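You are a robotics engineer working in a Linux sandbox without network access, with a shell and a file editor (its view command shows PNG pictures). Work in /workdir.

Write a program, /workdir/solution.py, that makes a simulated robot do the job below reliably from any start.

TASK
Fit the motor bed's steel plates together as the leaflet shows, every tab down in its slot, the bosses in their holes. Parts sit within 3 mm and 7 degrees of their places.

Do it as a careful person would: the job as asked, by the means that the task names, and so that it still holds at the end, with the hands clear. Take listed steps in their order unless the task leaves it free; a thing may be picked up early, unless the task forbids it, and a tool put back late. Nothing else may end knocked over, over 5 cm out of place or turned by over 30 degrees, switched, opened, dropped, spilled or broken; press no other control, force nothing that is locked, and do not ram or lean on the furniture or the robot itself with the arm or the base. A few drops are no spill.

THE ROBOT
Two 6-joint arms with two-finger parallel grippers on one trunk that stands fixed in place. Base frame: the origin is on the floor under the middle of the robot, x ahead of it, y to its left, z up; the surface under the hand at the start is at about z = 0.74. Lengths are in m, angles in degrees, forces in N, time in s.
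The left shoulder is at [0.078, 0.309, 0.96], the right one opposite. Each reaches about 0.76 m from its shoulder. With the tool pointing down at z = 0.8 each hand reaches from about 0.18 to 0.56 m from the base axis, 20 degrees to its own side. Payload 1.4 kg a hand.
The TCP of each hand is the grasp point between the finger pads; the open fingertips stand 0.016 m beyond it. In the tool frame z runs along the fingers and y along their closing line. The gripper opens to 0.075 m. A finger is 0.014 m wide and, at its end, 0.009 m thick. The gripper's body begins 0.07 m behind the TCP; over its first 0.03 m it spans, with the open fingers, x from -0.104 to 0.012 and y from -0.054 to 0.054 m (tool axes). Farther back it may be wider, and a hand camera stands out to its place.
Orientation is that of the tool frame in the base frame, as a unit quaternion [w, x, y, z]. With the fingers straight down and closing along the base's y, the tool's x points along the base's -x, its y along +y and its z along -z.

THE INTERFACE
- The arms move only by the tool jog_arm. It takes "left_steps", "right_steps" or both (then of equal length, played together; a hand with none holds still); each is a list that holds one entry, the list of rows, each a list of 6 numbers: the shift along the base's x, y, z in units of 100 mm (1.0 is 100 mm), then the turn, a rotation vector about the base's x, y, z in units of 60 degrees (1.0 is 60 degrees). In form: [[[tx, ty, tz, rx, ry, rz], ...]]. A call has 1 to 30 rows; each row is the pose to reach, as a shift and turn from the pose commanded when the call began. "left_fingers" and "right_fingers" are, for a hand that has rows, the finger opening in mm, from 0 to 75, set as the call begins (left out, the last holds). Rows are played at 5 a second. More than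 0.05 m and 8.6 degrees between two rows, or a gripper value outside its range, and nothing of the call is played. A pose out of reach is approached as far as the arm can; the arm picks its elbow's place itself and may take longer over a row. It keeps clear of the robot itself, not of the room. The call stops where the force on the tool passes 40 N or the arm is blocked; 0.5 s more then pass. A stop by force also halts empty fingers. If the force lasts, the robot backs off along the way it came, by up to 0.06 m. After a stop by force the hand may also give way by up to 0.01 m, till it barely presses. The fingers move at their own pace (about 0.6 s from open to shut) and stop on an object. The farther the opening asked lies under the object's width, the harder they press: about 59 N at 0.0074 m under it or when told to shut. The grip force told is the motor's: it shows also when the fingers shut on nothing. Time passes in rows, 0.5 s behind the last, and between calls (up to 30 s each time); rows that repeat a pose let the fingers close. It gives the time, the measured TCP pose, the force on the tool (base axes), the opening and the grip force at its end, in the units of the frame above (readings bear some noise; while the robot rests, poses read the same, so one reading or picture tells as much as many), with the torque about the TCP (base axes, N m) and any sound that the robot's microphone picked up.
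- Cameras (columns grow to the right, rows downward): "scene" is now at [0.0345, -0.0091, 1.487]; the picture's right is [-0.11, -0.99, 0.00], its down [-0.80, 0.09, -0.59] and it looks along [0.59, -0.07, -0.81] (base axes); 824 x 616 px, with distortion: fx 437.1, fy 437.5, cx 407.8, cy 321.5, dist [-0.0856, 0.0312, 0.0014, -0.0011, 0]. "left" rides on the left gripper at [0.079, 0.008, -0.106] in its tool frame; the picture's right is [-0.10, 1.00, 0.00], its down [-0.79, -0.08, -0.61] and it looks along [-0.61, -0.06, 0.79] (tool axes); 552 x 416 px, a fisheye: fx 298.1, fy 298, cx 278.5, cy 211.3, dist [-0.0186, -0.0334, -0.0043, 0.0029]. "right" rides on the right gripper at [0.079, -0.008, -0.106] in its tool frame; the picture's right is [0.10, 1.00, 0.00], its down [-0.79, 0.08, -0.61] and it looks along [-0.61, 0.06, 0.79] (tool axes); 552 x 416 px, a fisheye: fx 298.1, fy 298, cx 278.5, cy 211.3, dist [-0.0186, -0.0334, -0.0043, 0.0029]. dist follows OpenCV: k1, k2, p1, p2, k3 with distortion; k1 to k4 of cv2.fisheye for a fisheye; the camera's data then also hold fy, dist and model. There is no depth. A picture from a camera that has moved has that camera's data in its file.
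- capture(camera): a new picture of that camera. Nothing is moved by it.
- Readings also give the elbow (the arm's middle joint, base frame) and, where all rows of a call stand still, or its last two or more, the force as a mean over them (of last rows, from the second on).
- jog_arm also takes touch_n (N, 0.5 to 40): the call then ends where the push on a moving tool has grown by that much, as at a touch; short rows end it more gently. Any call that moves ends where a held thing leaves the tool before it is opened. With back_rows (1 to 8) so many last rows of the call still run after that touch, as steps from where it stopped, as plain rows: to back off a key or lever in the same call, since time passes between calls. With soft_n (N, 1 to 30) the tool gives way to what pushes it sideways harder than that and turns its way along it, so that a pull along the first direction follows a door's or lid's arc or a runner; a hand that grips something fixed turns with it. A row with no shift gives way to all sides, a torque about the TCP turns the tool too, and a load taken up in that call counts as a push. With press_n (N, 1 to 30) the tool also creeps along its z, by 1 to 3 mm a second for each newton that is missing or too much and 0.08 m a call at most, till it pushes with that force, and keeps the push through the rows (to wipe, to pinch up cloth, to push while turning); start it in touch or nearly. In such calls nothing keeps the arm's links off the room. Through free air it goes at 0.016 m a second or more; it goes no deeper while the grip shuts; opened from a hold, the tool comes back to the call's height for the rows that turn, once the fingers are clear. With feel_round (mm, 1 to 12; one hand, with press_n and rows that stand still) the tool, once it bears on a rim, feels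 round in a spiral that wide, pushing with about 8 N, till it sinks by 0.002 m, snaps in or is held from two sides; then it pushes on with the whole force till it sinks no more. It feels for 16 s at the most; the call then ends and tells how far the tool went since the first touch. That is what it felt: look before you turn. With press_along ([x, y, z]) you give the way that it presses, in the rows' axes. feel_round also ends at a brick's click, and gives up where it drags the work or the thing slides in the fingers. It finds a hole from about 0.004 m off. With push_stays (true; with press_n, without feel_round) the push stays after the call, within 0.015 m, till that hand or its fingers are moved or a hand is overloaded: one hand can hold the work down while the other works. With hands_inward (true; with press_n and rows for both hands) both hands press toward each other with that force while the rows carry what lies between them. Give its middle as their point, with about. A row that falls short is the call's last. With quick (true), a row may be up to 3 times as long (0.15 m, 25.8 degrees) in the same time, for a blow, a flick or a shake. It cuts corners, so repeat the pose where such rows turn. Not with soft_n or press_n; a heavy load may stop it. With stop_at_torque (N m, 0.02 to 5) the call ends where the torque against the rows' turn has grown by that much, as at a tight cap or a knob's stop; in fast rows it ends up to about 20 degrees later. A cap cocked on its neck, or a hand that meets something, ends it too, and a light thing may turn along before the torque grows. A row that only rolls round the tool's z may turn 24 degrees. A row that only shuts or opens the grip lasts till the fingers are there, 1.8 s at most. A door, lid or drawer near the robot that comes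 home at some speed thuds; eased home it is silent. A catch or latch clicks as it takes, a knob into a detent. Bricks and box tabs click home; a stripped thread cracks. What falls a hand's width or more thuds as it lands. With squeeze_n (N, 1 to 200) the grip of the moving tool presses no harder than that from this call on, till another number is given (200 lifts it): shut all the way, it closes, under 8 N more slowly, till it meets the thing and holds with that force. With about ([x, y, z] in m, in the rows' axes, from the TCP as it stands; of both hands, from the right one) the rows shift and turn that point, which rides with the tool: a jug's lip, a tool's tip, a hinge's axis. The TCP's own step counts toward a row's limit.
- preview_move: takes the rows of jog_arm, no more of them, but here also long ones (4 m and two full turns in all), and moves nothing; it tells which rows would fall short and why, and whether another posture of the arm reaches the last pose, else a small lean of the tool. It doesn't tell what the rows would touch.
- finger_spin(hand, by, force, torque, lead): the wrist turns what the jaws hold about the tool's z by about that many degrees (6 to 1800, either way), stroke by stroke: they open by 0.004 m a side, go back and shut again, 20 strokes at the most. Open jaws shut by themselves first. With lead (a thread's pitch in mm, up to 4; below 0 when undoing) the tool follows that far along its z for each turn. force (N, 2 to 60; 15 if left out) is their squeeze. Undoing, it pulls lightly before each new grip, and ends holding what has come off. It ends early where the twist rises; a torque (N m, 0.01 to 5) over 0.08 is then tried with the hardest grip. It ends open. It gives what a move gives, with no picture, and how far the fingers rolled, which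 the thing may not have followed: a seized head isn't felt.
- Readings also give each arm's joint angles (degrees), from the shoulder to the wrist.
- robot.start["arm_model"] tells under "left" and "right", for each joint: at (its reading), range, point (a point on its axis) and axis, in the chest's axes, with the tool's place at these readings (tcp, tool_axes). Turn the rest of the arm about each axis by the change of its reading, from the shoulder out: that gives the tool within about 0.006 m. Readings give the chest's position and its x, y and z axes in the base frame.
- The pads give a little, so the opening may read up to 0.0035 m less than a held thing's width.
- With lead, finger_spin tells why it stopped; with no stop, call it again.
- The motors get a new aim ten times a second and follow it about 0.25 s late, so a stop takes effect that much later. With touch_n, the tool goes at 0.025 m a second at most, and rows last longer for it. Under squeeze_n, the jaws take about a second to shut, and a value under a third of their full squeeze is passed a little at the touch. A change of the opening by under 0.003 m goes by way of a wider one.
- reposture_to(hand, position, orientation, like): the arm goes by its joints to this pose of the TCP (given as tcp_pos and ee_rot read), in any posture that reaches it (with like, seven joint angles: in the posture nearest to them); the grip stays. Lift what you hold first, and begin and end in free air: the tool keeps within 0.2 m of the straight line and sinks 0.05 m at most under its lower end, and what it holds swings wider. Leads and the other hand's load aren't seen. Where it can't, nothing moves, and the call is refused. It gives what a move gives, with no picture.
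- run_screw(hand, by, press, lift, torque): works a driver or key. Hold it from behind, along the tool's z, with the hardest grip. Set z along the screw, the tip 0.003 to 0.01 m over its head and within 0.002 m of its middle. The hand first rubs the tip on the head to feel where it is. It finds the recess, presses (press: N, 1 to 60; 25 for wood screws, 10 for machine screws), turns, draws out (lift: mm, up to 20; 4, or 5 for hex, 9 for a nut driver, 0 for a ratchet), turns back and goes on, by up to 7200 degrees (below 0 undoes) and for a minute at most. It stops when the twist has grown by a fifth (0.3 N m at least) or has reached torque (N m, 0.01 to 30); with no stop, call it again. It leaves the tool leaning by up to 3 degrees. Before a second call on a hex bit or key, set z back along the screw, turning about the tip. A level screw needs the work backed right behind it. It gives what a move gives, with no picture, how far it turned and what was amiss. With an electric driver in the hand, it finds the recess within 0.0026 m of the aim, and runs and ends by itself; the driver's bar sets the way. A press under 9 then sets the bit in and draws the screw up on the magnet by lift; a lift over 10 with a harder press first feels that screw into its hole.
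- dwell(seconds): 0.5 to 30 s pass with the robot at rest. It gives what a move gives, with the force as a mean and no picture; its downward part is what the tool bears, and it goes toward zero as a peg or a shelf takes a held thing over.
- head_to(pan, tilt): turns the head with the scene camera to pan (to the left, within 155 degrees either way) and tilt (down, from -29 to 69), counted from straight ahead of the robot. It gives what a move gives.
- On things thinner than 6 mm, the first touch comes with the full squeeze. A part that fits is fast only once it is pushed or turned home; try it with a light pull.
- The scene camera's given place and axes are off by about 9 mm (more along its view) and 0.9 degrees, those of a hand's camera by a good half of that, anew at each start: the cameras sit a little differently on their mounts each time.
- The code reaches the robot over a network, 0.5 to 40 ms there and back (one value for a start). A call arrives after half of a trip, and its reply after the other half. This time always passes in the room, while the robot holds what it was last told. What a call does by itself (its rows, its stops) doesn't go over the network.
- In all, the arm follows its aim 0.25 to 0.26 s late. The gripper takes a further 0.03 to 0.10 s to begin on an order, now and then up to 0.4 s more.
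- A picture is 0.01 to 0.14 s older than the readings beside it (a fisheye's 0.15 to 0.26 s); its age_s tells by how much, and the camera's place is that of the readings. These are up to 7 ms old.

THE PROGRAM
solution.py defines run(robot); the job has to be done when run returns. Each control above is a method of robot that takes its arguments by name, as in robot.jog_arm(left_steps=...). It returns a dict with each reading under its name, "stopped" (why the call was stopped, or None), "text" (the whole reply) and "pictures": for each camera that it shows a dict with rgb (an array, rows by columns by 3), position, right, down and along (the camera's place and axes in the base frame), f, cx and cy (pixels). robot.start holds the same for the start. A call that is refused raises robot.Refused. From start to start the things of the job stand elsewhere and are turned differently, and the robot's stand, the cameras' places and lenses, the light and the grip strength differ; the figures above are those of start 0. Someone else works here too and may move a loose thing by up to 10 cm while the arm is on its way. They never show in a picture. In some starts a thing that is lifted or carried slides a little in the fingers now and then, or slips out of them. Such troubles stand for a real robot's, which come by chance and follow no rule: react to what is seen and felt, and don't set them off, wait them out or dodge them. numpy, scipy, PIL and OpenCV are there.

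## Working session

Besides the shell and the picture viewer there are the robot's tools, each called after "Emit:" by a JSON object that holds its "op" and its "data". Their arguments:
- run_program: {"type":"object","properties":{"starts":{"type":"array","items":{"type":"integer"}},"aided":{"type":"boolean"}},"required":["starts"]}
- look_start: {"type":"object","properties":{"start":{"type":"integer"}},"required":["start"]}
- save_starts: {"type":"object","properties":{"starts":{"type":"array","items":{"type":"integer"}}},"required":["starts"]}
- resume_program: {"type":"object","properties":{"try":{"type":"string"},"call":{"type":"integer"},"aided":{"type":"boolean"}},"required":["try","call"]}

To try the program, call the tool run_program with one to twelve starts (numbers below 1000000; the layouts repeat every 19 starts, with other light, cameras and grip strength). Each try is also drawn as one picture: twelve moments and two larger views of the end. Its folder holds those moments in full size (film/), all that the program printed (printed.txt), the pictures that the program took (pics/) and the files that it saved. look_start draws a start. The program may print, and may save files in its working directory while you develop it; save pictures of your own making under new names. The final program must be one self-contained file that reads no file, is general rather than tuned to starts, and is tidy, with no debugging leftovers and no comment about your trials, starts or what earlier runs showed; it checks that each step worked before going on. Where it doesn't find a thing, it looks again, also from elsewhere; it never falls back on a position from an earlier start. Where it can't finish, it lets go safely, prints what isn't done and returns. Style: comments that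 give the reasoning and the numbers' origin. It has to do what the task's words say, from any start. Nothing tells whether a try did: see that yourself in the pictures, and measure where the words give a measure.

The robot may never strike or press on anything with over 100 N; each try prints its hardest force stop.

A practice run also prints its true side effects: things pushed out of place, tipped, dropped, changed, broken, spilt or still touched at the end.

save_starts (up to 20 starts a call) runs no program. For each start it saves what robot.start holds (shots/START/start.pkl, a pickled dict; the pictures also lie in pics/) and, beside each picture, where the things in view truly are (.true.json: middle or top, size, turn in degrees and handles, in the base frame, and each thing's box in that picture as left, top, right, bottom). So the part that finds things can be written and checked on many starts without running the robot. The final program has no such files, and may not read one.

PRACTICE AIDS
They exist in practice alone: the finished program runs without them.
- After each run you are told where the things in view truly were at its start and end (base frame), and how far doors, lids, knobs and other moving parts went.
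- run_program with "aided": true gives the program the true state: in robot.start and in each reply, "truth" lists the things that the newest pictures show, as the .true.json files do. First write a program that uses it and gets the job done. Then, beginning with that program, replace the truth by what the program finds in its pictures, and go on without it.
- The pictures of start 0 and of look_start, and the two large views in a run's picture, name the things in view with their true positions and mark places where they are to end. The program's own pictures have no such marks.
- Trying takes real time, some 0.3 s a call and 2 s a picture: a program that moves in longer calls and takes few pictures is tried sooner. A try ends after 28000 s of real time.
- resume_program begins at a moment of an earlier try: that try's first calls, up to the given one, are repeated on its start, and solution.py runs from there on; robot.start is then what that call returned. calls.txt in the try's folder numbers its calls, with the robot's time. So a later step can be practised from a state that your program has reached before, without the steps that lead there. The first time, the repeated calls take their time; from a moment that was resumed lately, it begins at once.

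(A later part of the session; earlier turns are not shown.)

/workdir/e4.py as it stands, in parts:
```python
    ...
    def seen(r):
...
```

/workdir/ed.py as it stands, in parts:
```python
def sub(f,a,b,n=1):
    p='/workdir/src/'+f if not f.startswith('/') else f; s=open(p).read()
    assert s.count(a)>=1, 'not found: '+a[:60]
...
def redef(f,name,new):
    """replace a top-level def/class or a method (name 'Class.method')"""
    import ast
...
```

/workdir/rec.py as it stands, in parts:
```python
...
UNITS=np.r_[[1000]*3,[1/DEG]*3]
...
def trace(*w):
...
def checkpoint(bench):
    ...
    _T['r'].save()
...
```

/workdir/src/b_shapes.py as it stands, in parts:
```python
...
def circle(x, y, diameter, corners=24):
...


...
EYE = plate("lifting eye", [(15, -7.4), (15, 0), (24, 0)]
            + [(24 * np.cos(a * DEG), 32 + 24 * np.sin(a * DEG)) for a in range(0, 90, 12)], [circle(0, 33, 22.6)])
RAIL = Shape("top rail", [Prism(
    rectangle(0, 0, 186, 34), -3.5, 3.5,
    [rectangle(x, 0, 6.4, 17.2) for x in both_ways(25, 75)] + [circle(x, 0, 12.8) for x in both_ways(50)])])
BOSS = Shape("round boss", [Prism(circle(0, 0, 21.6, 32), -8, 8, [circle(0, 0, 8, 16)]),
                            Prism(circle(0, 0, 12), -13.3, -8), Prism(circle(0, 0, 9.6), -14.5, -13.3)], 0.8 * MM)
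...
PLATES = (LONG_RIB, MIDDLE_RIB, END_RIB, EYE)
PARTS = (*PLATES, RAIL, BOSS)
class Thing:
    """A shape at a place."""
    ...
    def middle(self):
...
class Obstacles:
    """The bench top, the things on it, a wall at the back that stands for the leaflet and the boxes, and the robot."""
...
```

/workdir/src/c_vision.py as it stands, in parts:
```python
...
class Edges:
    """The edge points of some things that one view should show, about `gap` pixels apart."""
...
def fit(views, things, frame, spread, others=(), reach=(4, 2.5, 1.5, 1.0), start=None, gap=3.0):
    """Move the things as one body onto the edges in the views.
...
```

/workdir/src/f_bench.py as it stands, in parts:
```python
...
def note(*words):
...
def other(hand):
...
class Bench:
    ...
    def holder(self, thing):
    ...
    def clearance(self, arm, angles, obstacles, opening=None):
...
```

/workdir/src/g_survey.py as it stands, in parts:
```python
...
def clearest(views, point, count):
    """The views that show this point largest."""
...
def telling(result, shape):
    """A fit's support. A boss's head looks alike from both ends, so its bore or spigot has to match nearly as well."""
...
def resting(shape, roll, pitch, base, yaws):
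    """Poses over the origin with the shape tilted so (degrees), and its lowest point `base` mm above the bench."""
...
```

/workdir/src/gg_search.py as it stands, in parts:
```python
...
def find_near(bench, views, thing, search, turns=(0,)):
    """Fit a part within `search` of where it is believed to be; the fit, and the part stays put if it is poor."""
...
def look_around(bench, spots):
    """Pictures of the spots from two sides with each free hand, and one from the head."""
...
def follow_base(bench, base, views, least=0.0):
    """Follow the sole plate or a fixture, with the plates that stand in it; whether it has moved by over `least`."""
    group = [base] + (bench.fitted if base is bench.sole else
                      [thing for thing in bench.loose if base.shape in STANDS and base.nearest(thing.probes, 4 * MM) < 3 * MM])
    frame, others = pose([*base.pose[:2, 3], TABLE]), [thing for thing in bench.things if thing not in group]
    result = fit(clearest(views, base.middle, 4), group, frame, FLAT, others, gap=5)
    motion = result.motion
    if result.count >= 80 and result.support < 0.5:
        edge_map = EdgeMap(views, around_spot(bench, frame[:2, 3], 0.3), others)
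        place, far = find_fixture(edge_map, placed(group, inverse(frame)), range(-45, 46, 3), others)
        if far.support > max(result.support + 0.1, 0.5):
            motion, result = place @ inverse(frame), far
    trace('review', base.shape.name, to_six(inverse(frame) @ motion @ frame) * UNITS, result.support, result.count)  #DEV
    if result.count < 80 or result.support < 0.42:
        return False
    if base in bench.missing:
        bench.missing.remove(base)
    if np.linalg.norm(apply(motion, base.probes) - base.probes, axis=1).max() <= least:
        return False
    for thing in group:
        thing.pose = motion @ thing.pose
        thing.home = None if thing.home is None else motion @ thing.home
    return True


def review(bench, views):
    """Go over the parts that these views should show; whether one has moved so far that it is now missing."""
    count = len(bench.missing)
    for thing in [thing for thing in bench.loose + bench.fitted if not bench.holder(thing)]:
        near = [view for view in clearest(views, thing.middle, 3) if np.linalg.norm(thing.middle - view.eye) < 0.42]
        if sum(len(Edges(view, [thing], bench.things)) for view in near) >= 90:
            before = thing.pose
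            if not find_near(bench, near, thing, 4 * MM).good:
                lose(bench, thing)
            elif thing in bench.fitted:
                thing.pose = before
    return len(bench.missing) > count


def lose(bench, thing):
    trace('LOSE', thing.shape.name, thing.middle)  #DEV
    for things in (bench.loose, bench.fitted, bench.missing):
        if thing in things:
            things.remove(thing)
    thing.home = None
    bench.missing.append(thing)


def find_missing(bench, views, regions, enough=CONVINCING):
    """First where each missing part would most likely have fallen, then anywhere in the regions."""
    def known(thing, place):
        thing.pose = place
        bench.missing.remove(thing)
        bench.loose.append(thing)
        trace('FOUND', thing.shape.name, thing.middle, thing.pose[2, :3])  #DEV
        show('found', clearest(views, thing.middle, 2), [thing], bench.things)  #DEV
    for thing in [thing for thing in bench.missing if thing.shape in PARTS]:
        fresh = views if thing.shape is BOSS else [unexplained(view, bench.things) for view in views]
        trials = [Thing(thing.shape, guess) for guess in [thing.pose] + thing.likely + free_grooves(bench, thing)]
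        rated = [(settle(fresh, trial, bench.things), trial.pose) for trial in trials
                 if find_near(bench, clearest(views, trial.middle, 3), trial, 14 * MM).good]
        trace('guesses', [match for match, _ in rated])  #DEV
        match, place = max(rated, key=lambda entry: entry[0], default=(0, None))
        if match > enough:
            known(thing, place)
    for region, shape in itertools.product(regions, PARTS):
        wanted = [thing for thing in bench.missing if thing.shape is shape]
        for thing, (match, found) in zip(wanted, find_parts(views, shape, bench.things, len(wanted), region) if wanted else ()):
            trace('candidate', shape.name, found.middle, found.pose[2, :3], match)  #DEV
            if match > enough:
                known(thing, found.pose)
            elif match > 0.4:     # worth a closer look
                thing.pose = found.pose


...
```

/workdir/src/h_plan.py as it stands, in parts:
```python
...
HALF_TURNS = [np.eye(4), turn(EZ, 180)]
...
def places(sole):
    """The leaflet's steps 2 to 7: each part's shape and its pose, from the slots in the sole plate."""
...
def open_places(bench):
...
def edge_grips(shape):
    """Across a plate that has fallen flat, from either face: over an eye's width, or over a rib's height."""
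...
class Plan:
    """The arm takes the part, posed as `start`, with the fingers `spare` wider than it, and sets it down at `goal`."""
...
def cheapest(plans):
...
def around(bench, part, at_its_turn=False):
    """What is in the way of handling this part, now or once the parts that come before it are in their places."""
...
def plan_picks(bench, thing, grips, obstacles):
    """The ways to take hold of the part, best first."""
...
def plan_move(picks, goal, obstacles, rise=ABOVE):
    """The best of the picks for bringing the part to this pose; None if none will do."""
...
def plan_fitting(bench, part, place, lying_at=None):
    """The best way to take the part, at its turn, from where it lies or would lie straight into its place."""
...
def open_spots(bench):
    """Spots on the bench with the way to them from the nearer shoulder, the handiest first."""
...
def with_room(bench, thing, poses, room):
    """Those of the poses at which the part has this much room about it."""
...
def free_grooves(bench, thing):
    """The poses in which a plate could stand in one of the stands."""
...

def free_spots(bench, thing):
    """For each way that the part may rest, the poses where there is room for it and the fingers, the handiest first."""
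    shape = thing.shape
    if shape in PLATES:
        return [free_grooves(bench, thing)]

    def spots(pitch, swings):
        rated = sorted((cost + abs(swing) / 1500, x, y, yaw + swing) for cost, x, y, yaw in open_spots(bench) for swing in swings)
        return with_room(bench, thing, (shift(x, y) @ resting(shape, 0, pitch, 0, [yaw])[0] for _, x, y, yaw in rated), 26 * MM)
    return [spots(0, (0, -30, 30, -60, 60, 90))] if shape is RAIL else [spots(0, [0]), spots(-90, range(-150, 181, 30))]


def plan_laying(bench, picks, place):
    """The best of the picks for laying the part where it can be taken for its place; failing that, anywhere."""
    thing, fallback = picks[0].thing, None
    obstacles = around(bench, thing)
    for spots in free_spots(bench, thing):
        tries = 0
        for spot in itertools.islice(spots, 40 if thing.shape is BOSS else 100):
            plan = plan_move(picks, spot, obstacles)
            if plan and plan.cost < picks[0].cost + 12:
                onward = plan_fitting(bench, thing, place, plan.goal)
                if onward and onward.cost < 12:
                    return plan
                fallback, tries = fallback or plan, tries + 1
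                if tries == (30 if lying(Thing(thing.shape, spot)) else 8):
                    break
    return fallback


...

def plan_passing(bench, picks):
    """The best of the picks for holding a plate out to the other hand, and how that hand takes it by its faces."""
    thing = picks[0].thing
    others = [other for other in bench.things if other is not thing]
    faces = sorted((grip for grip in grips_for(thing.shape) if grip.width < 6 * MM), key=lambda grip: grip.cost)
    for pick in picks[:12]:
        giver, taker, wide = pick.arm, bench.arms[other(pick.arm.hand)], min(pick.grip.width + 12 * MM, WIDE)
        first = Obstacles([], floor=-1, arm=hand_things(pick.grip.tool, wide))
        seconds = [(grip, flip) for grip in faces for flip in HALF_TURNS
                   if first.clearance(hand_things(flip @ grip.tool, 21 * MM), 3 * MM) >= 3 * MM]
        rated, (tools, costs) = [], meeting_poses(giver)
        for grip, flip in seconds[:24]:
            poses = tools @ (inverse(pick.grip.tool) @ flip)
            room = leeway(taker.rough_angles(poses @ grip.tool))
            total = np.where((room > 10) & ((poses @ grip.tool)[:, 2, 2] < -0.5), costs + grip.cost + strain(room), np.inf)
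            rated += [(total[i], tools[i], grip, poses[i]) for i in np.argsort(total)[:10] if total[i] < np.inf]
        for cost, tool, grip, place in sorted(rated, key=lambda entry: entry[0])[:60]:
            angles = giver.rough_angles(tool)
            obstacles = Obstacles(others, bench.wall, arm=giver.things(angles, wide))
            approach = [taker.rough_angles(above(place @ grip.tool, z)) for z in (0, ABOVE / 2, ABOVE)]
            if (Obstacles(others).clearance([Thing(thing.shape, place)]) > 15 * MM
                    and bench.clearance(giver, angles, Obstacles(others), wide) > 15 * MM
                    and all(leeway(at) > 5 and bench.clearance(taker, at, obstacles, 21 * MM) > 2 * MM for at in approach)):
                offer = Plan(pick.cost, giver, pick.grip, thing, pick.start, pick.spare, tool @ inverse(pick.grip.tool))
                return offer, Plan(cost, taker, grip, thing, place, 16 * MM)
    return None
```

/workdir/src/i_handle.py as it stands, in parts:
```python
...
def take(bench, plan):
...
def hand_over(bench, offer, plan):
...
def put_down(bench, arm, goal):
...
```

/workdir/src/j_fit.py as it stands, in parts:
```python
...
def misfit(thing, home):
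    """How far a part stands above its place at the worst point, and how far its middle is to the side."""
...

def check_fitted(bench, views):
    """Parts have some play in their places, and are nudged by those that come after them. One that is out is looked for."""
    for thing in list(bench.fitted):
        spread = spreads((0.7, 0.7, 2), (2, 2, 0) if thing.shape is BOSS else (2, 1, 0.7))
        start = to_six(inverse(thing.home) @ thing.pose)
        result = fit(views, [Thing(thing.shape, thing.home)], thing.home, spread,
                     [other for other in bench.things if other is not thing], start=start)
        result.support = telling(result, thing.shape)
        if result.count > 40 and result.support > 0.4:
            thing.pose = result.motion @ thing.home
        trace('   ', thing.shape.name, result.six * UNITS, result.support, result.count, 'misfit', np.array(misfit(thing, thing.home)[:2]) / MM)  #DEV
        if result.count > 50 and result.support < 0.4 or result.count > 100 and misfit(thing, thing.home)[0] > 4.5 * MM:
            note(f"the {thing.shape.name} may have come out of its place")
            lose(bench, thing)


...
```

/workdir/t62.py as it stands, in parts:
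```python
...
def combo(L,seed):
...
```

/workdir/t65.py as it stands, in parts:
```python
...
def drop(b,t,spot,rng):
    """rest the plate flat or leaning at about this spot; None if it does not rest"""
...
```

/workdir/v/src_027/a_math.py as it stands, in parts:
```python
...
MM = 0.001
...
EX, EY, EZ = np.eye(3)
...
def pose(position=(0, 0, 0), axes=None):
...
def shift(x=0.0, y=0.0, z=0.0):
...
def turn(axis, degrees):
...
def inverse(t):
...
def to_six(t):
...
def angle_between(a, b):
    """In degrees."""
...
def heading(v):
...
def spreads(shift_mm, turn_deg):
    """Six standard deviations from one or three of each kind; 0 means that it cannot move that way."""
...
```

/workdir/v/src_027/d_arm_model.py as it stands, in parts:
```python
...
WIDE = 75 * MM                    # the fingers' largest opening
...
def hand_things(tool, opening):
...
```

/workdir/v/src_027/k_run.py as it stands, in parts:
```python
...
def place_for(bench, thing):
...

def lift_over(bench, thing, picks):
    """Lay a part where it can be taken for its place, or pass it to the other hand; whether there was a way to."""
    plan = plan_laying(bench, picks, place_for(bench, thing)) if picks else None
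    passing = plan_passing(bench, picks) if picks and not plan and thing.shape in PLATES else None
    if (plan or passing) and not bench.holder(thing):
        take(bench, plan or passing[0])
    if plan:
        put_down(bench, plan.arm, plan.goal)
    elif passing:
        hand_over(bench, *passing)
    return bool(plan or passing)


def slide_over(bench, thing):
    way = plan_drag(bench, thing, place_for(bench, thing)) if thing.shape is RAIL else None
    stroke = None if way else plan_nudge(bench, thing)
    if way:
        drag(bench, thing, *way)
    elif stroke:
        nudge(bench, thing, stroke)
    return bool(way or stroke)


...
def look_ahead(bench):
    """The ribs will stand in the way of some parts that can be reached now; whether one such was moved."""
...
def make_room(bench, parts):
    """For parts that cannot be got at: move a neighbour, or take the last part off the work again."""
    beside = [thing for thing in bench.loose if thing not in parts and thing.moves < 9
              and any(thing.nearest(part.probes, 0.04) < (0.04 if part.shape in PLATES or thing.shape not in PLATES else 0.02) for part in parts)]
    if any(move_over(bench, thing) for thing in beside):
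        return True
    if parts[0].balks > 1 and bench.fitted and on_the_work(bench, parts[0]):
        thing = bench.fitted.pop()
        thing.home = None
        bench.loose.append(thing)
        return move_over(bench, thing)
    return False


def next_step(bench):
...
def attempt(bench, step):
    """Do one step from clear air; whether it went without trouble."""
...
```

```bash
cd /workdir && cat > /tmp/e.py <<'EOF'
from ed import *
redef('j_fit.py','check_fitted','''
def seated(bench, views, thing):
    """Whether a part shows in its place, within the play that it has there; None if too little of it can be seen."""
    spread = spreads((0.7, 0.7, 2), (2, 2, 0) if thing.shape is BOSS else (2, 1, 0.7))
    start = to_six(inverse(thing.home) @ thing.pose) * (thing in bench.fitted)
    result = fit(views, [Thing(thing.shape, thing.home)], thing.home, spread,
                 [other for other in bench.things if other is not thing], start=start)
    shows = telling(result, thing.shape) > 0.45
    trace('   ', thing.shape.name, result.six * UNITS, telling(result, thing.shape), result.count)  #DEV
    if result.count < 50:
        return None
    if shows:
        thing.pose = result.motion @ thing.home
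    return bool(shows and (result.count < 100 or misfit(thing, thing.home)[0] < 4.5 * MM))


def check_fitted(bench, views):
    """Parts are nudged by those that come after them, and by what falls. One that may be out is looked for."""
    for thing in list(bench.fitted):
        if seated(bench, views, thing) is False:
            note(f"the {thing.shape.name} may have come out of its place")
            lose(bench, thing)
''')
redef('gg_search.py','review','''
def review(bench, views):
    """Go over the parts that these views should show; whether one has moved so far that it is now missing."""
    def near(thing, count):
        return [view for view in clearest(views, thing.middle, count) if np.linalg.norm(thing.middle - view.eye) < 0.42]
    before = len(bench.missing)
    for thing in [thing for thing in bench.loose if not bench.holder(thing)]:
        if sum(len(Edges(view, [thing], bench.things)) for view in near(thing, 3)) >= 90:
            if not find_near(bench, near(thing, 3), thing, 4 * MM).good:
                lose(bench, thing)
    check_fitted(bench, [view for view in near(bench.sole, 5) if view.anchored])
    return len(bench.missing) > before
''')
sub('gg_search.py','''    thing.home = None
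    bench.missing.append(thing)''','''    bench.missing.append(thing)''')
sub('gg_search.py','''        thing.pose = place
        bench.missing.remove(thing)''','''        thing.pose, thing.home = place, None
        bench.missing.remove(thing)''')
sub('gg_search.py','''    for thing in [thing for thing in bench.missing if thing.shape in PARTS]:
''','''    for thing in [thing for thing in bench.missing if thing.shape in PARTS]:
        if thing.home is not None and seated(bench, [view for view in views if view.anchored], thing):    # it was only hidden
            bench.missing.remove(thing)
            bench.fitted.append(thing)
            continue
''')
sub('k_run.py','''        thing = bench.fitted.pop()
''','''        bench.fitted.sort(key=lambda thing: PARTS.index(thing.shape))
        thing = bench.fitted.pop()
''')
redef('k_run.py','do_job','''
def inspect(bench):
    """With the last part in, look the whole work over from both sides."""
    check_fitted(bench, [view for view in look_around(bench, [bench.sole.pose[:2, 3]]) if view.anchored])


def do_job(bench):
    steps, fewest = 0, len(open_places(bench))
    while open_places(bench) and steps < 90:          # steps since the work last got further; a trouble counts as four
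        checkpoint(bench)  #DEV
        steps += 1 if attempt(bench, next_step) else 4
        if len(open_places(bench)) < fewest:
            steps, fewest = 0, len(open_places(bench))
        if not open_places(bench):
            steps += 15
            attempt(bench, inspect)
''')
redef('h_plan.py','free_spots','''
def free_spots(bench, thing):
    """For each way that the part may lie on the bench, the poses where it and the fingers have room, the handiest first."""
    def spots(roll, pitch, swings):
        rated = sorted((cost + abs(swing) / 1500, x, y, yaw + swing) for cost, x, y, yaw in open_spots(bench) for swing in swings)
        lie = resting(thing.shape, roll, pitch, 0, [0])[0]
        return with_room(bench, thing, (shift(x, y) @ turn(EZ, yaw) @ lie for _, x, y, yaw in rated), 26 * MM)
    if thing.shape in PLATES:
        return [spots(90, 0, range(-150, 181, 30))]
    return [spots(0, 0, (0, -30, 30, -60, 60, 90))] if thing.shape is RAIL else [spots(0, 0, [0]), spots(0, -90, range(-150, 181, 30))]
''')
redef('h_plan.py','plan_laying','''
def plan_laying(bench, picks, place, choices):
    """The best of the picks for laying the part where it can be taken for its place; failing that, at any of the choices."""
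    thing, fallback = picks[0].thing, None
    obstacles = around(bench, thing)
    for spots in choices:
        tries = 0
        for spot in itertools.islice(spots, 40 if thing.shape is BOSS else 100):
            plan = plan_move(picks, spot, obstacles)
            if plan and plan.cost < picks[0].cost + 12:
                onward = plan_fitting(bench, thing, place, plan.goal)
                if onward and onward.cost < 12:
                    return plan
                fallback, tries = fallback or plan, tries + 1
                if tries == (30 if abs(spot[2, 2]) < 0.7 else 8):
                    break
    return fallback
''')
redef('k_run.py','lift_over','''
def lift_over(bench, thing, picks):
    """Lay a part where it can be taken for its place; whether there was a way to.

    A plate is best stood in a groove, or else passed to the other hand.
    """
    if not picks:
        return False
    place, plan, passing = place_for(bench, thing), None, None
    if thing.shape in PLATES:
        plan = plan_laying(bench, picks, place, [free_grooves(bench, thing)])
        passing = None if plan else plan_passing(bench, picks)
    if not plan and not passing:
        plan = plan_laying(bench, picks, place, free_spots(bench, thing))
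    if (plan or passing) and not bench.holder(thing):
        take(bench, plan or passing[0])
    if plan:
        put_down(bench, plan.arm, plan.goal)
    elif passing:
        hand_over(bench, *passing)
    return bool(plan or passing)
''')
EOF
PYTHONPATH=. python3 /tmp/e.py; cat t62.py; cat v/t65.out | grep -v " OK " | cut -c1-260; grep -c " OK " v/t65.out
```

```text
# dry runs of every layout with the calibrations and frame errors of other runs
exec(open('t61.py').read().split("if __name__")[0])
RUNS=sorted(os.path.basename(d) for d in glob.glob('/workdir/runs/02[3-9]_start*'))
RUNS=[r for r in RUNS if first_cp(r)]
def nominal(L): return [Thing(SH[n],p) for n,p in pickle.load(open('/workdir/v/all%d.pkl'%L,'rb'))]
def err(sole,L):
    o=np.array([0.025,0.015]); c=np.round((sole.pose[:2,3]-o)/0.05)*0.05+o
    return sole.pose@turn(EZ,0 if sole.pose[0,0]>0 else 180)@inverse(pose((c[0],c[1],0.748)))
def combo(L,seed):
    rng=np.random.default_rng(seed*100+L); run=RUNS[rng.integers(len(RUNS))]; b=first_cp(run); E=err(b.sole,int(run.split('start')[1])%19)
    same=[r for r in RUNS if int(r.split('start')[1])%19==L]
    K=nominal(L) if not same or rng.random()<0.3 else first_cp(same[rng.integers(len(same))]).things
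    X=E@inverse(err(K[0],L)); K=[Thing(t.shape,X@t.pose) for t in K]
    for t in K:
        if t.shape in (RAIL,BOSS,REST,BLOCK): t.pose=moved(t.pose,rng.normal(size=6)*spreads((0.7,0.7,0.2),(0,0,0.3)))
    b.sole=K[0]; b.fitted=[]; b.loose=[t for t in K if t.shape in PARTS]; b.fixtures=[t for t in K[1:] if t not in b.loose]; b.wall=[t for t in K if t.shape is LEAFLET][0].pose[0,3]+0.04
    return b,'L%d/%d %s'%(L,seed,run[9:])
if __name__=='__main__':
  for seed in map(int,sys.argv[1].split(',')):
    for L in (map(int,sys.argv[2:]) if sys.argv[2:] else range(19)): dry(*combo(L,seed))
L8/1 19 2 square middle rib f0.69 [0.34 0.05 0.8 ] tilt 30 FAIL TROUBLE(the square middle rib cannot be taken as it lies) TROUBLE(the square middle rib cannot be taken as it lies) TROUBLE(the square middle rib cannot be taken as it lies) TROUBLE(the square mid
L14/1 27 7 lifting eye f0.61 [0.38 0.06 0.81] tilt 0 FAIL NUDGEl45 f10 [0.   0.05 0.  ] NUDGEl45 f10 [0.   0.05 0.  ] NUDGEl45 f10 [0.   0.08 0.  ] NUDGEr45 f10 [-0.04  0.03  0.  ] NUDGEr45 f10 [0.   0.05 0.  ] NUDGEr45 f10 [-0.   -0.05  0.  ] NUDGEr45 f10 [0.
L6/1 48 7 lifting eye f0.92 [0.44 0.06 0.8 ] tilt 32 FAIL NUDGEr45 f10 [-0.04  0.03  0.  ] NUDGEl45 f10 [-0.03  0.04  0.  ] NUDGEl45 f10 [-0.   -0.05  0.  ] NUDGEl45 f10 [0.   0.05 0.  ] NUDGEl45 f10 [-0.   -0.05  0.  ] NUDGEl45 f10 [0.   0.05 0.  ] NUDGEl45 f
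L8/2 64 7 lifting eye f0.42 [ 0.42 -0.05  0.81] tilt 30 FAIL NUDGEl45 f10 [0.03 0.04 0.  ] NUDGEl45 f10 [0.   0.05 0.  ] NUDGEl45 f10 [0.   0.05 0.  ] NUDGEl45 f10 [-0.03  0.04  0.  ] NUDGEl45 f10 [-0.05  0.    0.  ] NUDGEl45 f10 [-0.04  0.03  0.  ] NUDGEr45 f
L4/2 56 7 lifting eye f0.49 [0.39 0.   0.81] tilt 13 FAIL TROUBLE(the lifting eye cannot be taken as it lies) TROUBLE(the lifting eye cannot be taken as it lies)>0.44,0.25>0.41,0.41>0.43,0.30  l-10:6>0.42,0.36 NUDGEl45 f10 [0.   0.05 0.  ] NUDGEl45 f10 [-0.03 
L6/2 48 7 lifting eye f0.83 [ 0.49 -0.01  0.81] tilt 34 FAIL NUDGEl45 f10 [ 0.04 -0.03  0.  ] NUDGEl45 f10 [-0.03  0.04  0.  ] NUDGEl45 f10 [0.   0.05 0.  ] NUDGEl45 f10 [-0.05  0.    0.  ] NUDGEl45 f10 [-0.04  0.03  0.  ] NUDGEl45 f10 [-0.05  0.    0.  ] NUDG
L17/2 56 7 lifting eye f0.18 [ 0.49 -0.19  0.75] tilt 11 FAIL TROUBLE(the lifting eye cannot be taken as it lies) TROUBLE(the lifting eye cannot be taken as it lies) TROUBLE(the lifting eye cannot be taken as it lies) TROUBLE(the lifting eye cannot be taken as
73
```

```bash
cd /workdir && cat t61.py | head -60; cat src/ii_drag.py | sed -n 150,234p; (for a in "8 1 2" "14 1 7" "6 1 7" "8 2 7"; do python3 t65.py $a; done > v/a.out 2>&1 &); for a in "4 2 7" "6 2 7" "17 2 7"; do python3 t65.py $a; done > v/b.out 2>&1; sleep 10; cat v/a.out v/b.out | cut -c1-420
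```

```text
< truncated: earlier output is in /tmp/bash_jobs.1000/716d7497bec7/stdout >
array([-SLOT * np.sign(rail.pose[:2, 0] @ path[0, 2:]), 0, 0])
    start = point_at(bench, pointer, rail, apply(rail.pose, slot) + 3.5 * MM * EZ)
    reached = draw_along(pointer, [start] + [np.r_[state[:2], TABLE + 7 * MM] for state in path[1:]], 8)
    rail.pose = trailing(np.r_[reached[:2], path[-1, 2:]])
    check_on(bench, pointer.arm, rail, 30 * MM, range(-24, 25, 4))


class Stroke:
    """A fingertip comes down at `start` with `force` (N) and goes straight along `way`; after `idle` the part moves too."""

    def __init__(self, cost, pointer, start, way, force, idle=0.0, length=0.0):
        self.cost, self.pointer, self.start, self.way, self.force, self.idle, self.length = cost, pointer, start, way, force, idle, length


def strokes(bench, thing, obstacles):
    """A flat part is drawn by its top. So can a boss be, but it tips over; it stays up if pushed low with a finger's side."""
    ways = [np.array([np.cos(a), np.sin(a), 0]) for a in np.arange(12) * np.pi / 6]
    for arm, side in itertools.product(bench.arms.values(), (1, -1)):
        if thing.shape is BOSS:
            foot, top = (np.r_[thing.middle[:2], z] for z in (thing.probes[:, 2].min() + 5 * MM, thing.probes[:, 2].max()))
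            for swing in (0, 12, 24, 36):
                pointer = Pointer(arm, 90 * side, obstacles, foot, -56, swing * side)
                way, _, ahead = pointer.tool(foot, -89.9)[:3, :3].T
                yield Stroke(0, pointer, foot + (ahead * 8 - way * 28) * MM, way, 3, 10 * MM)
            pointer = Pointer(arm, 90 * side, obstacles, top, -76)
            yield from (Stroke(7.5 + on / 4, pointer, top + way * on * MM, way, 5) for way in ways for on in (-6, 0, 6))
        elif abs(thing.pose[2, 2 if thing.shape is RAIL else 1]) > 0.7:
            for spin in (45, 90):
                pointer = Pointer(arm, spin * side, obstacles, thing.middle + 3 * MM * EZ)
                yield from (Stroke(spin / 90, pointer, thing.middle + 3 * MM * EZ, way, 10) for way in ways)


def plan_nudge(bench, thing):
    """The best short stroke after which the part can be gripped; None if there is none."""
    shape, obstacles, best = thing.shape, around(bench, thing), Stroke(16 + 4 * thing.balks, None, None, None, 0)

    @functools.lru_cache(maxsize=None)
    def pick_cost(*step):
        picks = any_picks(bench, Thing(shape, pose(step) @ thing.pose), obstacles)
        return picks[0].cost if picks else np.inf
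    for stroke in sorted(strokes(bench, thing, obstacles), key=lambda stroke: stroke.cost):
        for centimetres in range(12):
            length = centimetres * 10 * MM
            step, cost = stroke.way * max(length - stroke.idle, 0), stroke.cost + 30 * length
            there = Thing(shape, pose(step) @ thing.pose)
            if cost > best.cost or not stroke.pointer.fits(stroke.start + stroke.way * length) or length > stroke.idle and (
                    there.overlaps(obstacles.things) or there.probes[:, 0].min() < min(bench.edge, thing.probes[:, 0].min())):
                break
            if centimetres in (5, 8, 11):     # it is to do also if the part stops a little short
                cost += max(pick_cost(*step), pick_cost(*(0.8 * step)))
                if cost < best.cost:
                    best = Stroke(cost, stroke.pointer, stroke.start, stroke.way, stroke.force, stroke.idle, length)
    return best if best.pointer else None


def nudge(bench, thing, stroke):
    pointer = stroke.pointer
    trace('NUDGE', thing.shape.name, pointer.arm.hand, pointer.spin, pointer.swing, stroke.start, stroke.way * stroke.length, stroke.force)  #DEV
    start = point_at(bench, pointer, thing, stroke.start)
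    reached = draw_along(pointer, [start + stroke.way * length for length in np.linspace(0, stroke.length, 11)], stroke.force)
    thing.pose, thing.balks = shift(*(reached - start - stroke.way * stroke.idle)[:2]) @ thing.pose, 0
    check_on(bench, pointer.arm, thing, 30 * MM, (0,) if thing.shape is BOSS else range(-24, 25, 4))
Still running in the background as job /tmp/bash_jobs.1000/716d7497bec7 (pid 3979).
```

```bash
cd /workdir; cat t61.py | head -50 | cut -c1-260; cat v/a.out v/b.out | cut -c1-420
```

```text
# dry run from the first checkpoints of real runs
exec(open('t36.py').read().split('for s in map')[0])
def first_cp(run):
    for n in sorted(int(os.path.basename(f)[2:-4]) for f in glob.glob('/workdir/runs/%s/cp*.pkl'%run)):
        class R: start=pickle.load(open('/workdir/shots/0/start.pkl','rb'))
        b=restore('/workdir/runs/%s/cp%d.pkl'%(run,n),R)
        if not b.missing: return b
def dry(b,name):
    global out
    t0=time.process_time(); out=[]; n=0
    while open_places(b) and n<50:
        n+=1
        try: next_step(b)
        except Trouble as e:
            out.append('TROUBLE(%s)'%e); n+=8
    print(name,'OK' if not open_places(b) else 'FAIL',*out,'%.0fs'%(time.process_time()-t0),flush=True)
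if __name__=='__main__':
  for run in sys.argv[1:]: dry(first_cp(run),run+' L%d'%(int(run.split('start')[1])%19))
L8/1 19 2 square middle rib f0.69 [0.34 0.05 0.8 ] tilt 30 FAIL TROUBLE(the square middle rib cannot be taken as it lies) TROUBLE(the square middle rib cannot be taken as it lies) TROUBLE(the square middle rib cannot be taken as it lies) TROUBLE(the square middle rib cannot be taken as it lies) 243s
L4/2 67 7 lifting eye f0.49 [ 0.45 -0.01  0.81] tilt 8 OK  r180:7>0.39,-0.51  r0:12>0.43,-0.25 | 18s
L6/2 53 7 lifting eye f0.83 [0.49 0.   0.81] tilt 34 FAIL  l0:6>0.36,0.57  l45:7>0.36,0.57  l45:7>0.36,0.57  l0:7>0.36,0.57  l180:7>0.36,0.57  l180:7>0.36,0.57  l180:7>0.36,0.57  l180:8>0.36,0.57  l45:8>0.36,0.57  l45:8>0.36,0.57  l45:8>0.36,0.57  l45:8>0.36,0.57  l0:8>0.36,0.57  l180:8>0.36,0.57  l0:8>0.36,0.57  l180:8>0.36,0.57  l180:8>0.36,0.57  l180:8>0.36,0.57  l0:8>0.36,0.57  l0:8>0.36,0.57  l0:8>0.36,0.57  l18
L17/2 67 7 lifting eye f0.18 [ 0.5  -0.19  0.75] tilt 11 FAIL TROUBLE(the lifting eye cannot be taken as it lies) TROUBLE(the lifting eye cannot be taken as it lies) TROUBLE(the lifting eye cannot be taken as it lies) TROUBLE(the lifting eye cannot be taken as it lies) 20s
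```

```bash
cd /workdir && pkill -f t65.py; cat v/a.out | cut -c1-300; sed -n 1,25p t36.py | cut -c1-330; cat > t78.py <<'EOF'
exec(open('t65.py').read().rsplit("if __na"+"me__",1)[0])
for L in map(int,sys.argv[1:]):
    b,name=combo(L,2); P=places(b.sole)
    # state: all but the last eye fitted
    for pl in P[:7]:
        t=next(t for t in b.loose if t.shape is pl.shape); t.pose=t.home=pl.pose; b.loose.remove(t); b.fitted.append(t)
    t=next(t for t in b.loose if t.shape is EYE); place=P[7]; t0=time.process_time(); rows=[]
    G=free_grooves(b,t); ob=around(b,t)
    for spot in itertools.islice(free_spots(b,t)[0],96):
        f=plan_fitting(b,t,place,spot); picks=plan_picks(b,Thing(EYE,spot),edge_grips(EYE),ob); g=cheapest(plan_move(picks,x,ob) for x in G)
        rows.append((tuple(spot[:2,3].round(2).tolist()),round(heading(spot[:3,0])),'%.0f'%f.cost if f else '-','%.0f'%g.cost if g else '-'))
    print(name,len(G),'%.0fs'%(time.process_time()-t0))
    for k,grp in itertools.groupby(sorted(rows),key=lambda r:r[0]): print('  ',k,*['%d:%s/%s'%r[1:] for r in grp])
EOF
timeout 500 python3 t78.py 6 17
```

```text
L8/1 19 2 square middle rib f0.69 [0.34 0.05 0.8 ] tilt 30 FAIL TROUBLE(the square middle rib cannot be taken as it lies) TROUBLE(the square middle rib cannot be taken as it lies) TROUBLE(the square middle rib cannot be taken as it lies) TROUBLE(the square middle rib cannot be taken as it lies) 243s
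# dry run of the whole job's planning: take/put_down/drag/set_in just teleport
exec(open('t30.py').read().split('if __name__')[0])
def d(p): return '%s%s%d:%.0f'%(p.thing.shape.name[-4].upper(),p.arm.hand[0],-round(np.arctan2(p.grip.tool[0,2],-p.grip.tool[2,2])/DEG),p.cost)
def take(b,p):
    p.thing.pose=p.start; p.arm.held=p.thing; p.arm.grip=inverse(p.grip.tool); p.thing.tried.append((p.arm.hand,p.grip.tool))
    if p.thing.shape not in PLATES or p.cost>4: out.append(d(p))
def put_down(b,arm,goal): t=arm.held; t.pose=goal; arm.held=None; out[-1]+='>%.2f,%.2f%s'%(*goal[:2,3],'L'*int(lying(t)))
def set_in(b,arm,home):
    t=arm.held; t.pose=home; arm.held=None; assert accept(b,t,home)
    if len(b.fitted) in (1,8): out.append('|')
def drag(b,t,pointer,path): t.pose=trailing(path[:11][-1]); out.append('DRAG%s%d/%d'%(pointer.arm.hand[0],pointer.spin,len(path)))
def nudge(b,t,st): step=st.way*(st.length-st.idle); t.pose=pose(step)@t.pose; out.append('NUDGE%s%d f%d %s'%(st.pointer.arm.hand[0],st.pointer.spin,st.force,step.round(3)))
for s in map(int,sys.argv[1:]):
    b=fake_bench(s); t0=time.process_time(); out=[]
    try:
        for n in range(40):
            if open_places(b): next_step(b)
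    except Trouble as e: out.append('FAIL %s %s'%(e,[(t.middle.round(2),int(lying(t))) for t in b.loose]))
    print(s,*out,'%.0fs'%(time.process_time()-t0),flush=True)
L6/2 53 8 90s
   (0.36, 0.51) 35:-/11 65:-/-
   (0.36, 0.54) 39:-/10 69:-/-
   (0.36, 0.57) 42:-/10 72:-/- 102:-/-
   (0.39, -0.57) -39:-/13
   (0.39, -0.54) -36:-/13 -6:-/- 24:-/-
   (0.39, -0.51) -33:-/14 -3:-/- 27:-/-
   (0.39, -0.48) -29:-/14 1:-/-
   (0.39, -0.45) -55:-/8 -25:-/14 5:-/-
   (0.39, 0.45) -5:-/8 25:-/11 55:-/-
   (0.39, 0.48) -1:-/8 29:-/10 59:-/-
   (0.39, 0.51) -27:-/8 3:-/8 33:-/10 63:-/- 93:-/-
   (0.39, 0.54) -24:-/7 6:-/8 36:-/10 66:-/- 96:-/-
   (0.39, 0.57) 39:-/10
   (0.42, -0.54) -34:-/13
   (0.42, -0.51) -90:-/8 -60:-/8 -30:-/13 0:-/- 30:-/-
   (0.42, -0.48) -117:-/8 -87:-/8 -57:-/8 -27:-/13 3:-/- 33:-/- 63:-/-
   (0.42, -0.45) -83:-/8 -53:-/8 -23:-/14 7:-/- 37:-/-
   (0.42, 0.45) -37:-/8 -7:-/8 23:-/10 53:-/- 83:-/-
   (0.42, 0.48) -63:-/7 -33:-/8 -3:-/8 27:-/10 57:-/- 87:-/- 117:-/-
   (0.42, 0.51) -30:-/8 0:-/8 30:-/10 60:-/-
   (0.42, 0.54) 34:-/10
   (0.45, -0.51) -28:-/13
   (0.45, -0.48) -55:-/8 -25:-/13 5:-/-
   (0.45, -0.45) -81:-/8 -51:-/8 -21:-/13 9:-/- 39:-/-
   (0.45, 0.42) 107:-/-
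   (0.45, 0.45) -39:-/8 -9:-/8 21:-/10 51:-/- 81:-/-
   (0.45, 0.48) -5:-/8 25:-/10 55:-/-
   (0.45, 0.51) 28:-/10
   (0.48, -0.48) -23:-/12
   (0.48, -0.45) -50:-/8 -20:-/12 10:-/-
   (0.48, 0.45) 50:-/-
   (0.48, 0.48) 23:-/10
L17/2 67 8 49s
   (0.41, -0.54) 55:-/-
   (0.41, -0.51) 59:-/- 89:-/-
   (0.41, -0.48) 63:-/- 93:-/-
   (0.41, -0.45) 37:-/- 67:-/- 97:-/-
   (0.41, -0.42) 41:-/- 71:-/- 101:-/-
   (0.41, 0.48) 117:-/-
   (0.41, 0.51) 61:-/- 91:-/- 121:-/-
   (0.41, 0.54) 35:-/10 65:-/- 95:-/- 125:-/-
   (0.41, 0.57) 38:-/10 68:-/- 98:-/-
   (0.44, -0.57) -36:-/11
   (0.44, -0.54) -32:-/11 -2:-/-
   (0.44, -0.51) -29:-/11 1:-/- 31:-/- 61:-/-
   (0.44, -0.48) -145:-/9 -25:-/11 5:-/- 35:-/- 65:-/- 95:-/-
   (0.44, -0.45) -142:-/9 -52:-/- -22:-/11 8:-/- 38:-/- 68:-/- 98:-/-
   (0.44, -0.42) -48:-/10 -18:-/11 12:-/- 42:-/- 72:-/- 102:-/-
   (0.44, 0.51) -31:-/7 89:-/- 119:-/-
   (0.44, 0.54) 2:-/8 32:-/10 62:-/-
   (0.44, 0.57) 36:-/11
   (0.47, -0.54) -30:-/12
   (0.47, -0.51) -57:-/- -27:-/11 3:-/-
   (0.47, -0.48) -84:-/9 -54:-/- -24:-/11 6:-/- 36:-/-
   (0.47, -0.45) -110:-/9 -80:-/9 -50:-/- -20:-/11 10:-/- 40:-/- 70:-/-
   (0.47, -0.42) -76:-/9 -46:-/10 -16:-/11 14:-/- 44:-/- 74:-/-
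   (0.47, 0.54) 30:-/11
   (0.5, -0.51) -26:-/-
   (0.5, -0.48) -52:-/- -22:-/12 8:-/-
   (0.5, -0.45) -79:-/9 -49:-/10 -19:-/11 11:-/- 41:-/-
   (0.5, -0.42) -75:-/9 -45:-/9 -15:-/11 15:-/- 45:-/-
   (0.53, -0.45) -18:-/-
   (0.53, -0.42) -44:-/9 -14:-/- 16:-/-
```

```bash
cd /workdir && cat > /tmp/e.py <<'EOF'
from ed import *
sub('h_plan.py','''def plan_laying(bench, picks, place, choices):
    """The best of the picks for laying the part where it can be taken for its place; failing that, at any of the choices."""''','''def plan_onward(bench, thing, place, spot):
    """The next move from that spot: into the part's place, but for a flat eye into a groove and for a flat rib just up."""
    if thing.shape not in PLATES or abs(spot[2, 2]) > 0.7:
        return plan_fitting(bench, thing, place, spot)
    obstacles = around(bench, thing)
    picks = plan_picks(bench, Thing(thing.shape, spot), edge_grips(thing.shape), obstacles)
    return cheapest((plan_move(picks, groove, obstacles) for groove in free_grooves(bench, thing)) if thing.shape is EYE else picks)


def plan_laying(bench, picks, place, choices):
    """The best of the picks for laying the part at one of the choices of spots, if possible one from which it can go on."""''')
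sub('h_plan.py','onward = plan_fitting(bench, thing, place, plan.goal)','onward = plan_onward(bench, thing, place, plan.goal)')
EOF
PYTHONPATH=. python3 /tmp/e.py; cat > t79.py <<'EOF'
exec(open('t65.py').read().rsplit("def stage",1)[0])
def setup(L,seed,k):
    b,name=combo(L,seed); rng=np.random.default_rng(seed*1000+L*10+k); P=places(b.sole)
    for pl in P[:k]:
        t=next(t for t in b.loose if t.shape is pl.shape); t.pose=t.home=pl.pose; b.loose.remove(t); b.fitted.append(t)
    t=next(t for t in b.loose if t.shape is P[k].shape); return b,t,P[k],rng
def draw(b,t,f):
    im=np.full((500,1000,3),255,np.uint8)
    for o in b.things:
        for p in o.probes-t.middle:
            c=(0,0,255) if o is t else (120,120,120)
            if max(abs(p[:2]))<0.12:
                cv2.circle(im,(int(250-p[1]*2000),int(250-p[0]*2000)),1,c,-1); cv2.circle(im,(int(750-p[1]*2000),int(250-p[2]*2000)),1,c,-1)
    cv2.imwrite(f,im)
def finish(b,t,k,label):
    global out; out=[]; n=0; t0=time.process_time(); where=t.middle; tilt=angle_between(np.abs(t.pose[2,1])*EZ+np.hypot(*t.pose[:2,1])*EX,EZ)
    while len(b.fitted)<=k and n<40 and time.process_time()-t0<200:
        n+=1
        try: next_step(b)
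        except Trouble as e: out.append('T(%s)'%str(e)[-12:]); n+=3
    print(label,k,t.shape.name,where.round(3),'tilt %d'%tilt,'OK' if len(b.fitted)>k else 'FAIL',*out[:14],'%.0fs'%(time.process_time()-t0),flush=True)
if __name__=='__main__':
  for seed in map(int,sys.argv[1].split(',')):
    for k in map(int,sys.argv[2].split(',')):
      for L in (8,4,14,6,17):
        b,t,place,rng=setup(L,seed,k); f=rng.uniform(0.3,1); spot=t.middle[:2]*(1-f)+place.middle[:2]*f+rng.normal(size=2)*0.025; spot[0]=max(spot[0],b.edge+0.02)
        t.pose=drop(b,t,spot,rng); draw(b,t,'v/drop_%d_%d_%d.png'%(L,seed,k)); finish(b,t,k,'L%d/%d'%(L,seed))
EOF
(timeout 560 python3 t79.py 1,2 6,7 > v/a.out 2>&1 &); timeout 560 python3 t79.py 1 2,3,4,5 > v/b.out 2>&1; sleep 5; cat v/a.out v/b.out | cut -c1-260
```

```text
L8/1 6 lifting eye [ 0.33 -0.14  0.75] tilt 11 OK Bl0:2>0.41,0.21 Rr0:5>0.44,-0.45  l180:7>0.38,0.54 22s
L4/1 6 lifting eye [ 0.43 -0.14  0.76] tilt 17 OK  r180:5>0.46,-0.36 Br0:1>0.43,-0.45 DRAGr45/16 Rl-20:2>0.40,0.57 DRAGr-45/29 DRAGr-45/19 17s
L14/1 6 lifting eye [ 0.36 -0.11  0.74] tilt 0 OK Rl-20:2>0.39,0.54 T(n as it lies) T(n as it lies)>0.45,0.31>0.43,0.47>0.45,0.36 Rr-30:8>0.45,-0.39 49s
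L6/1 6 lifting eye [ 0.41 -0.21  0.76] tilL8/2 77 7 lifting eye f0.42 [ 0.42 -0.07  0.81] tilt 32 FAIL  l180:7>0.40,0.51  l45:7>0.40,0.51  l45:7>0.40,0.51  l180:7>0.40,0.51  l180:7>0.40,0.51  l0:7>0.40,0.51  l0:7>0.40,0.51  l45:8>0.40,0.51  l45:8>0.40,0.51  l4
L8/1 2 square middle rib [0.33 0.02 0.8 ] tilt 30 OK NUDGEl45 f10 [0.   0.11 0.  ]  l90:6 PASS r20:7>0.39,-0.33 Bl-30:1>0.41,0.21 Rr0:4>0.44,-0.45 49s
L4/1 2 square middle rib [0.37 0.12 0.76] tilt 29 OK  r-90:9 PASS l10:0>0.44,0.52 Bl-30:0>0.46,0.21 Rr-20:7>0.46,-0.36 Rr-40:6>0.46,-0.45 12s
L14/1 2 square middle rib [0.43 0.25 0.75] tilt 0 OK Rl-20:2>0.39,0.54  l-90:12 PASS r-30:7 PASS l-60:8 PASS r-50:2 PASS l-60:9 PASS r-50:2>0.43,-0.36 Rr-30:10>0.45,-0.42 18s
L6/1 2 square middle rib [ 0.44 -0.01  0.81] tilt 0 OK  l-90:5 PASS r-50:7>0.43,-0.40 Bl-15:0>0.45,0.39 Rl-30:7>0.45,0.45 17s
L17/1 2 square middle rib [0.5  0.06 0.81] tilt 0 OK  l90:4 PASS r20:7 PASS l-60:8>0.50,0.34 Br-15:0>0.45,-0.39 Rl-20:5>0.51,0.54 DRAGl-45/5 T(n as it lies) T(n as it lies)>0.51,-0.27>0.51,-0.33 Rr-50:7>0.51,-0.48 | 33s
L8/1 3 square middle rib [0.34 0.21 0.77] tilt 29 OK  r90:6 PASS l20:8 PASS r-60:8 PASS l-50:2 PASS r-60:9 PASS l-50:2>0.39,0.50 Bl-30:1>0.41,0.21 Rr0:4>0.44,-0.45>0.36,0.32>0.36,0.32>0.36,0.32>0.36,0.32>0.36,0.32>0.36,0.32>0.36,0.32>0.36,0.32 61s
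L4/1 3 square middle rib [0.44 0.24 0.81] tilt 18 OK Br0:0>0.46,-0.36 Rr-20:7>0.46,-0.42 Rr-40:6>0.46,-0.51 PASS r20:7 PASS l-60:8 12s
L14/1 3 square middle rib [0.38 0.16 0.8 ] tilt 34 OK  r-60:17>0.37,-0.24 Rl-20:2>0.39,0.54 Rr-30:8>0.45,-0.39 10s
L6/1 3 square middle rib [ 0.41 -0.04  0.81] tilt 5 OK  l90:4 PASS r20:7 PASS l-60:8>0.42,0.22 Bl-15:0>0.45,0.39 Rr-10:5>0.45,-0.51 19s
L17/1 3 square middle rib [0.53 0.11 0.8 ] tilt 25 OK  l90:4 PASS r20:7 PASS l-60:8>0.50,0.34 Br-15:0>0.45,-0.39 Rl-20:5>0.51,0.54 DRAGl-45/5 T(n as it lies) T(n as it lies)>0.48,0.38>0.51,-0.27>0.51,-0.33 Rr-50:7>0.51,-0.48 | 40s
L8/1 4 sloped end rib [ 0.37 -0.03  0.81] tilt 5 OK PASS l20:8>0.37,0.27 Bl-30:1>0.41,0.21 Rr0:4>0.44,-0.45 25s
L4/1 4 sloped end rib [0.4  0.16 0.77] tilt 17 OK  l90:4 PASS r20:7 PASS l-60:8>0.45,0.27 Bl-30:0>0.46,0.21 DRAGr45/16 Rr-40:6>0.46,-0.36 DRAGr-45/33 DRAGr-45/23 22s
```

```bash
cd /workdir && pkill -f t79.py; pkill -f t65.py; cat > /tmp/e.py <<'EOF'
from ed import *
sub('h_plan.py','''def plan_passing(bench, picks):''','''def plan_passing(bench, picks, home):''')
sub('h_plan.py','''    for pick in picks[:12]:
        giver, taker, wide = pick.arm, bench.arms[other(pick.arm.hand)], min(pick.grip.width + 12 * MM, WIDE)
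        first = Obstacles([], floor=-1, arm=hand_things(pick.grip.tool, wide))
        seconds = [(grip, flip) for grip in faces for flip in HALF_TURNS
                   if first.clearance(hand_things(flip @ grip.tool, 21 * MM), 3 * MM) >= 3 * MM]
''','''    goals, room_there = [home.pose] + free_grooves(bench, thing), around(bench, thing)

    @functools.lru_cache(maxsize=None)
    def leads_on(arm, grip):
        return any(plan_move([Plan(0, arm, grip, thing, None, 0)], goal, room_there) for goal in goals)
    # A grip from which the plate can be set down comes first; with any other it has to be passed once more.
    for direct, pick in itertools.product((True, False), picks[:12]):
        giver, taker, wide = pick.arm, bench.arms[other(pick.arm.hand)], min(pick.grip.width + 12 * MM, WIDE)
        first = Obstacles([], floor=-1, arm=hand_things(pick.grip.tool, wide))
        seconds = [(grip, flip) for grip in faces for flip in HALF_TURNS
                   if first.clearance(hand_things(flip @ grip.tool, 21 * MM), 3 * MM) >= 3 * MM and leads_on(taker, grip) == direct]
''')
sub('k_run.py','plan_passing(bench, picks)','plan_passing(bench, picks, place)')
EOF
PYTHONPATH=. python3 /tmp/e.py; sed -i 's/^    t=next(t for t in b.loose if t.shape is P\[k\].shape); return/    for t in b.loose: t.moves=6*(t.shape not in PLATES)\n    t=next(t for t in b.loose if t.shape is P[k].shape); return/; s/while len(b.fitted)<=k and/while t not in b.fitted and len(b.fitted)<=k+1 and/; s/.OK. if len(b.fitted)>k else/"OK" if t in b.fitted else/' t79.py
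cat >> /tmp/x <<'EOF'
EOF
python3 - <<'EOF'
s=open('/workdir/t79.py').read()
s=s.replace("def setup(","def look_ahead(b): return False\ndef setup(")
open('/workdir/t79.py','w').write(s)
EOF
(timeout 400 python3 t79.py 1,2 6,7 > v/c.out 2>&1 &); timeout 400 python3 t79.py 1 2,3,4,5 > v/d.out 2>&1; sleep 5; cat v/c.out v/d.out | cut -c1-230
```

```text
L8/1 6 lifting eye [ 0.33 -0.14  0.75] tilt 11 OK Bl0:2>0.41,0.21 Rr0:5>0.44,-0.45  l180:7>0.38,0.54  l0:11>0.37,0.27 | 35s
L4/1 6 lifting eye [ 0.43 -0.14  0.76] tilt 17 OK  r180:5>0.46,-0.36 Br0:1>0.43,-0.45 DRAGr45/16 Rl-20:2>0.40,0.57 DRAGr-45/29 DRAGr-45/19  r0:11>0.43,-0.29 | 33s
L14/1 6 lifting eye [ 0.36 -0.11  0.74] tilt 0 OK Rl-20:2>0.39,0.54 T(n as it lies) T(n as it lies)>0.45,0.31>0.43,0.47>0.45,0.36 Rr-30:8>0.45,-0.39  r0:7>0.42,-0.48  r0:8>0.37,-0.24  r20:4 | 91s
L6/1 6 lifting eye [ 0.41 -0.21  0.76] tilt 13 OK Bl-40:1>0.45,0.39  r45:9>0.42,-0.48 Rr-10:5>0.45,-0.57  r0:8>0.43,-0.35 | 22s
L17/1 6 lifting eye [ 0.52 -0.14  0.75] tilt 11 OK Br-15:0>0.45,-0.39 Rl-20:5>0.51,0.54 DRAGl-45/5  r0:6>0.45,-0.45 T(n as it lies) T(n as it lies)>0.52,0.29>0.46,0.43>0.50,0.34>0.48,0.38>0.51,-0.27>0.51,-0.33 Rr-50:7>0.60,-0.42 |
L8/1 7 lifting eye [0.38 0.03 0.81] tilt 8 OK  r0:7>0.37,-0.27 Bl0:2>0.41,0.21 Rr0:5>0.44,-0.45 | 23s
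L8/1 2 square middle rib [0.33 0.02 0.8 ] tilt 30 OK NUDGEl45 f10 [0.   0.11 0.  ]  l90:6 PASS r20:7>0.39,-0.33 Bl-30:1>0.41,0.21 Rr0:4>0.44,-0.45 80s
L4/1 2 square middle rib [0.37 0.12 0.76] tilt 29 OK  r-90:9 PASS l10:0>0.44,0.52 Bl-30:0>0.46,0.21 Rr-20:7>0.46,-0.36 Rr-40:6>0.46,-0.45 23s
L14/1 2 square middle rib [0.43 0.25 0.75] tilt 0 OK Rl-20:2>0.39,0.54  l-90:12 PASS r20:7>0.38,-0.30 Rr-30:8>0.45,-0.39 20s
L6/1 2 square middle rib [ 0.44 -0.01  0.81] tilt 0 OK  l-90:5 PASS r-50:7>0.43,-0.40 Bl-15:0>0.45,0.39 Rl-30:7>0.45,0.45 15s
L17/1 2 square middle rib [0.5  0.06 0.81] tilt 0 OK  l90:4 PASS r20:7 PASS l-60:8>0.50,0.34 Br-15:0>0.45,-0.39 Rl-20:5>0.51,0.54 DRAGl-45/5 T(n as it lies) T(n as it lies)>0.51,-0.27>0.51,-0.33 Rr-50:7>0.51,-0.48 | 48s
L8/1 3 square middle rib [0.34 0.21 0.77] tilt 29 OK  r90:6 PASS l20:8 PASS r-60:8 PASS l20:7 PASS r-60:8 PASS l20:7>0.37,0.54 Bl-30:1>0.41,0.21 Rr0:4>0.44,-0.45>0.36,0.32>0.36,0.32>0.36,0.32>0.36,0.32>0.36,0.32>0.36,0.32>0.36,0.3
L4/1 3 square middle rib [0.44 0.24 0.81] tilt 18 OK Br0:0>0.46,-0.36 Rr-20:7>0.46,-0.42 Rr-40:6>0.46,-0.51  l90:4 PASS r0:7>0.43,-0.29 15s
L14/1 3 square middle rib [0.38 0.16 0.8 ] tilt 34 OK  r-60:17>0.37,-0.24 Rl-20:2>0.39,0.54 Rr-30:8>0.45,-0.39 14s
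L6/1 3 square middle rib [ 0.41 -0.04  0.81] tilt 5 OK  l90:4 PASS r10:0>0.43,-0.40 Bl-15:0>0.45,0.39 Rr-10:5>0.45,-0.51 15s
L17/1 3 square middle rib [0.53 0.11 0.8 ] tilt 25 OK  l90:5 PASS r-50:8>0.51,-0.33 Br-15:0>0.45,-0.39 Rl-20:5>0.51,0.54 DRAGl-45/5 T(n as it lies) T(n as it lies)>0.50,0.34>0.48,0.38>0.51,-0.27 Rr-50:7>0.51,-0.48 | 31s
L8/1 4 sloped end rib [ 0.37 -0.03  0.81] tilt 5 OK PASS l20:8>0.37,0.27 Bl-30:1>0.41,0.21 Rr0:4>0.44,-0.45 22s
L4/1 4 sloped end rib [0.4  0.16 0.77] tilt 17 OK  l90:4 PASS r10:7>0.44,-0.23 Bl-30:0>0.46,0.21 DRAGr45/16 Rr-40:6>0.46,-0.36 DRAGr-45/33 DRAGr-45/23 17s
```

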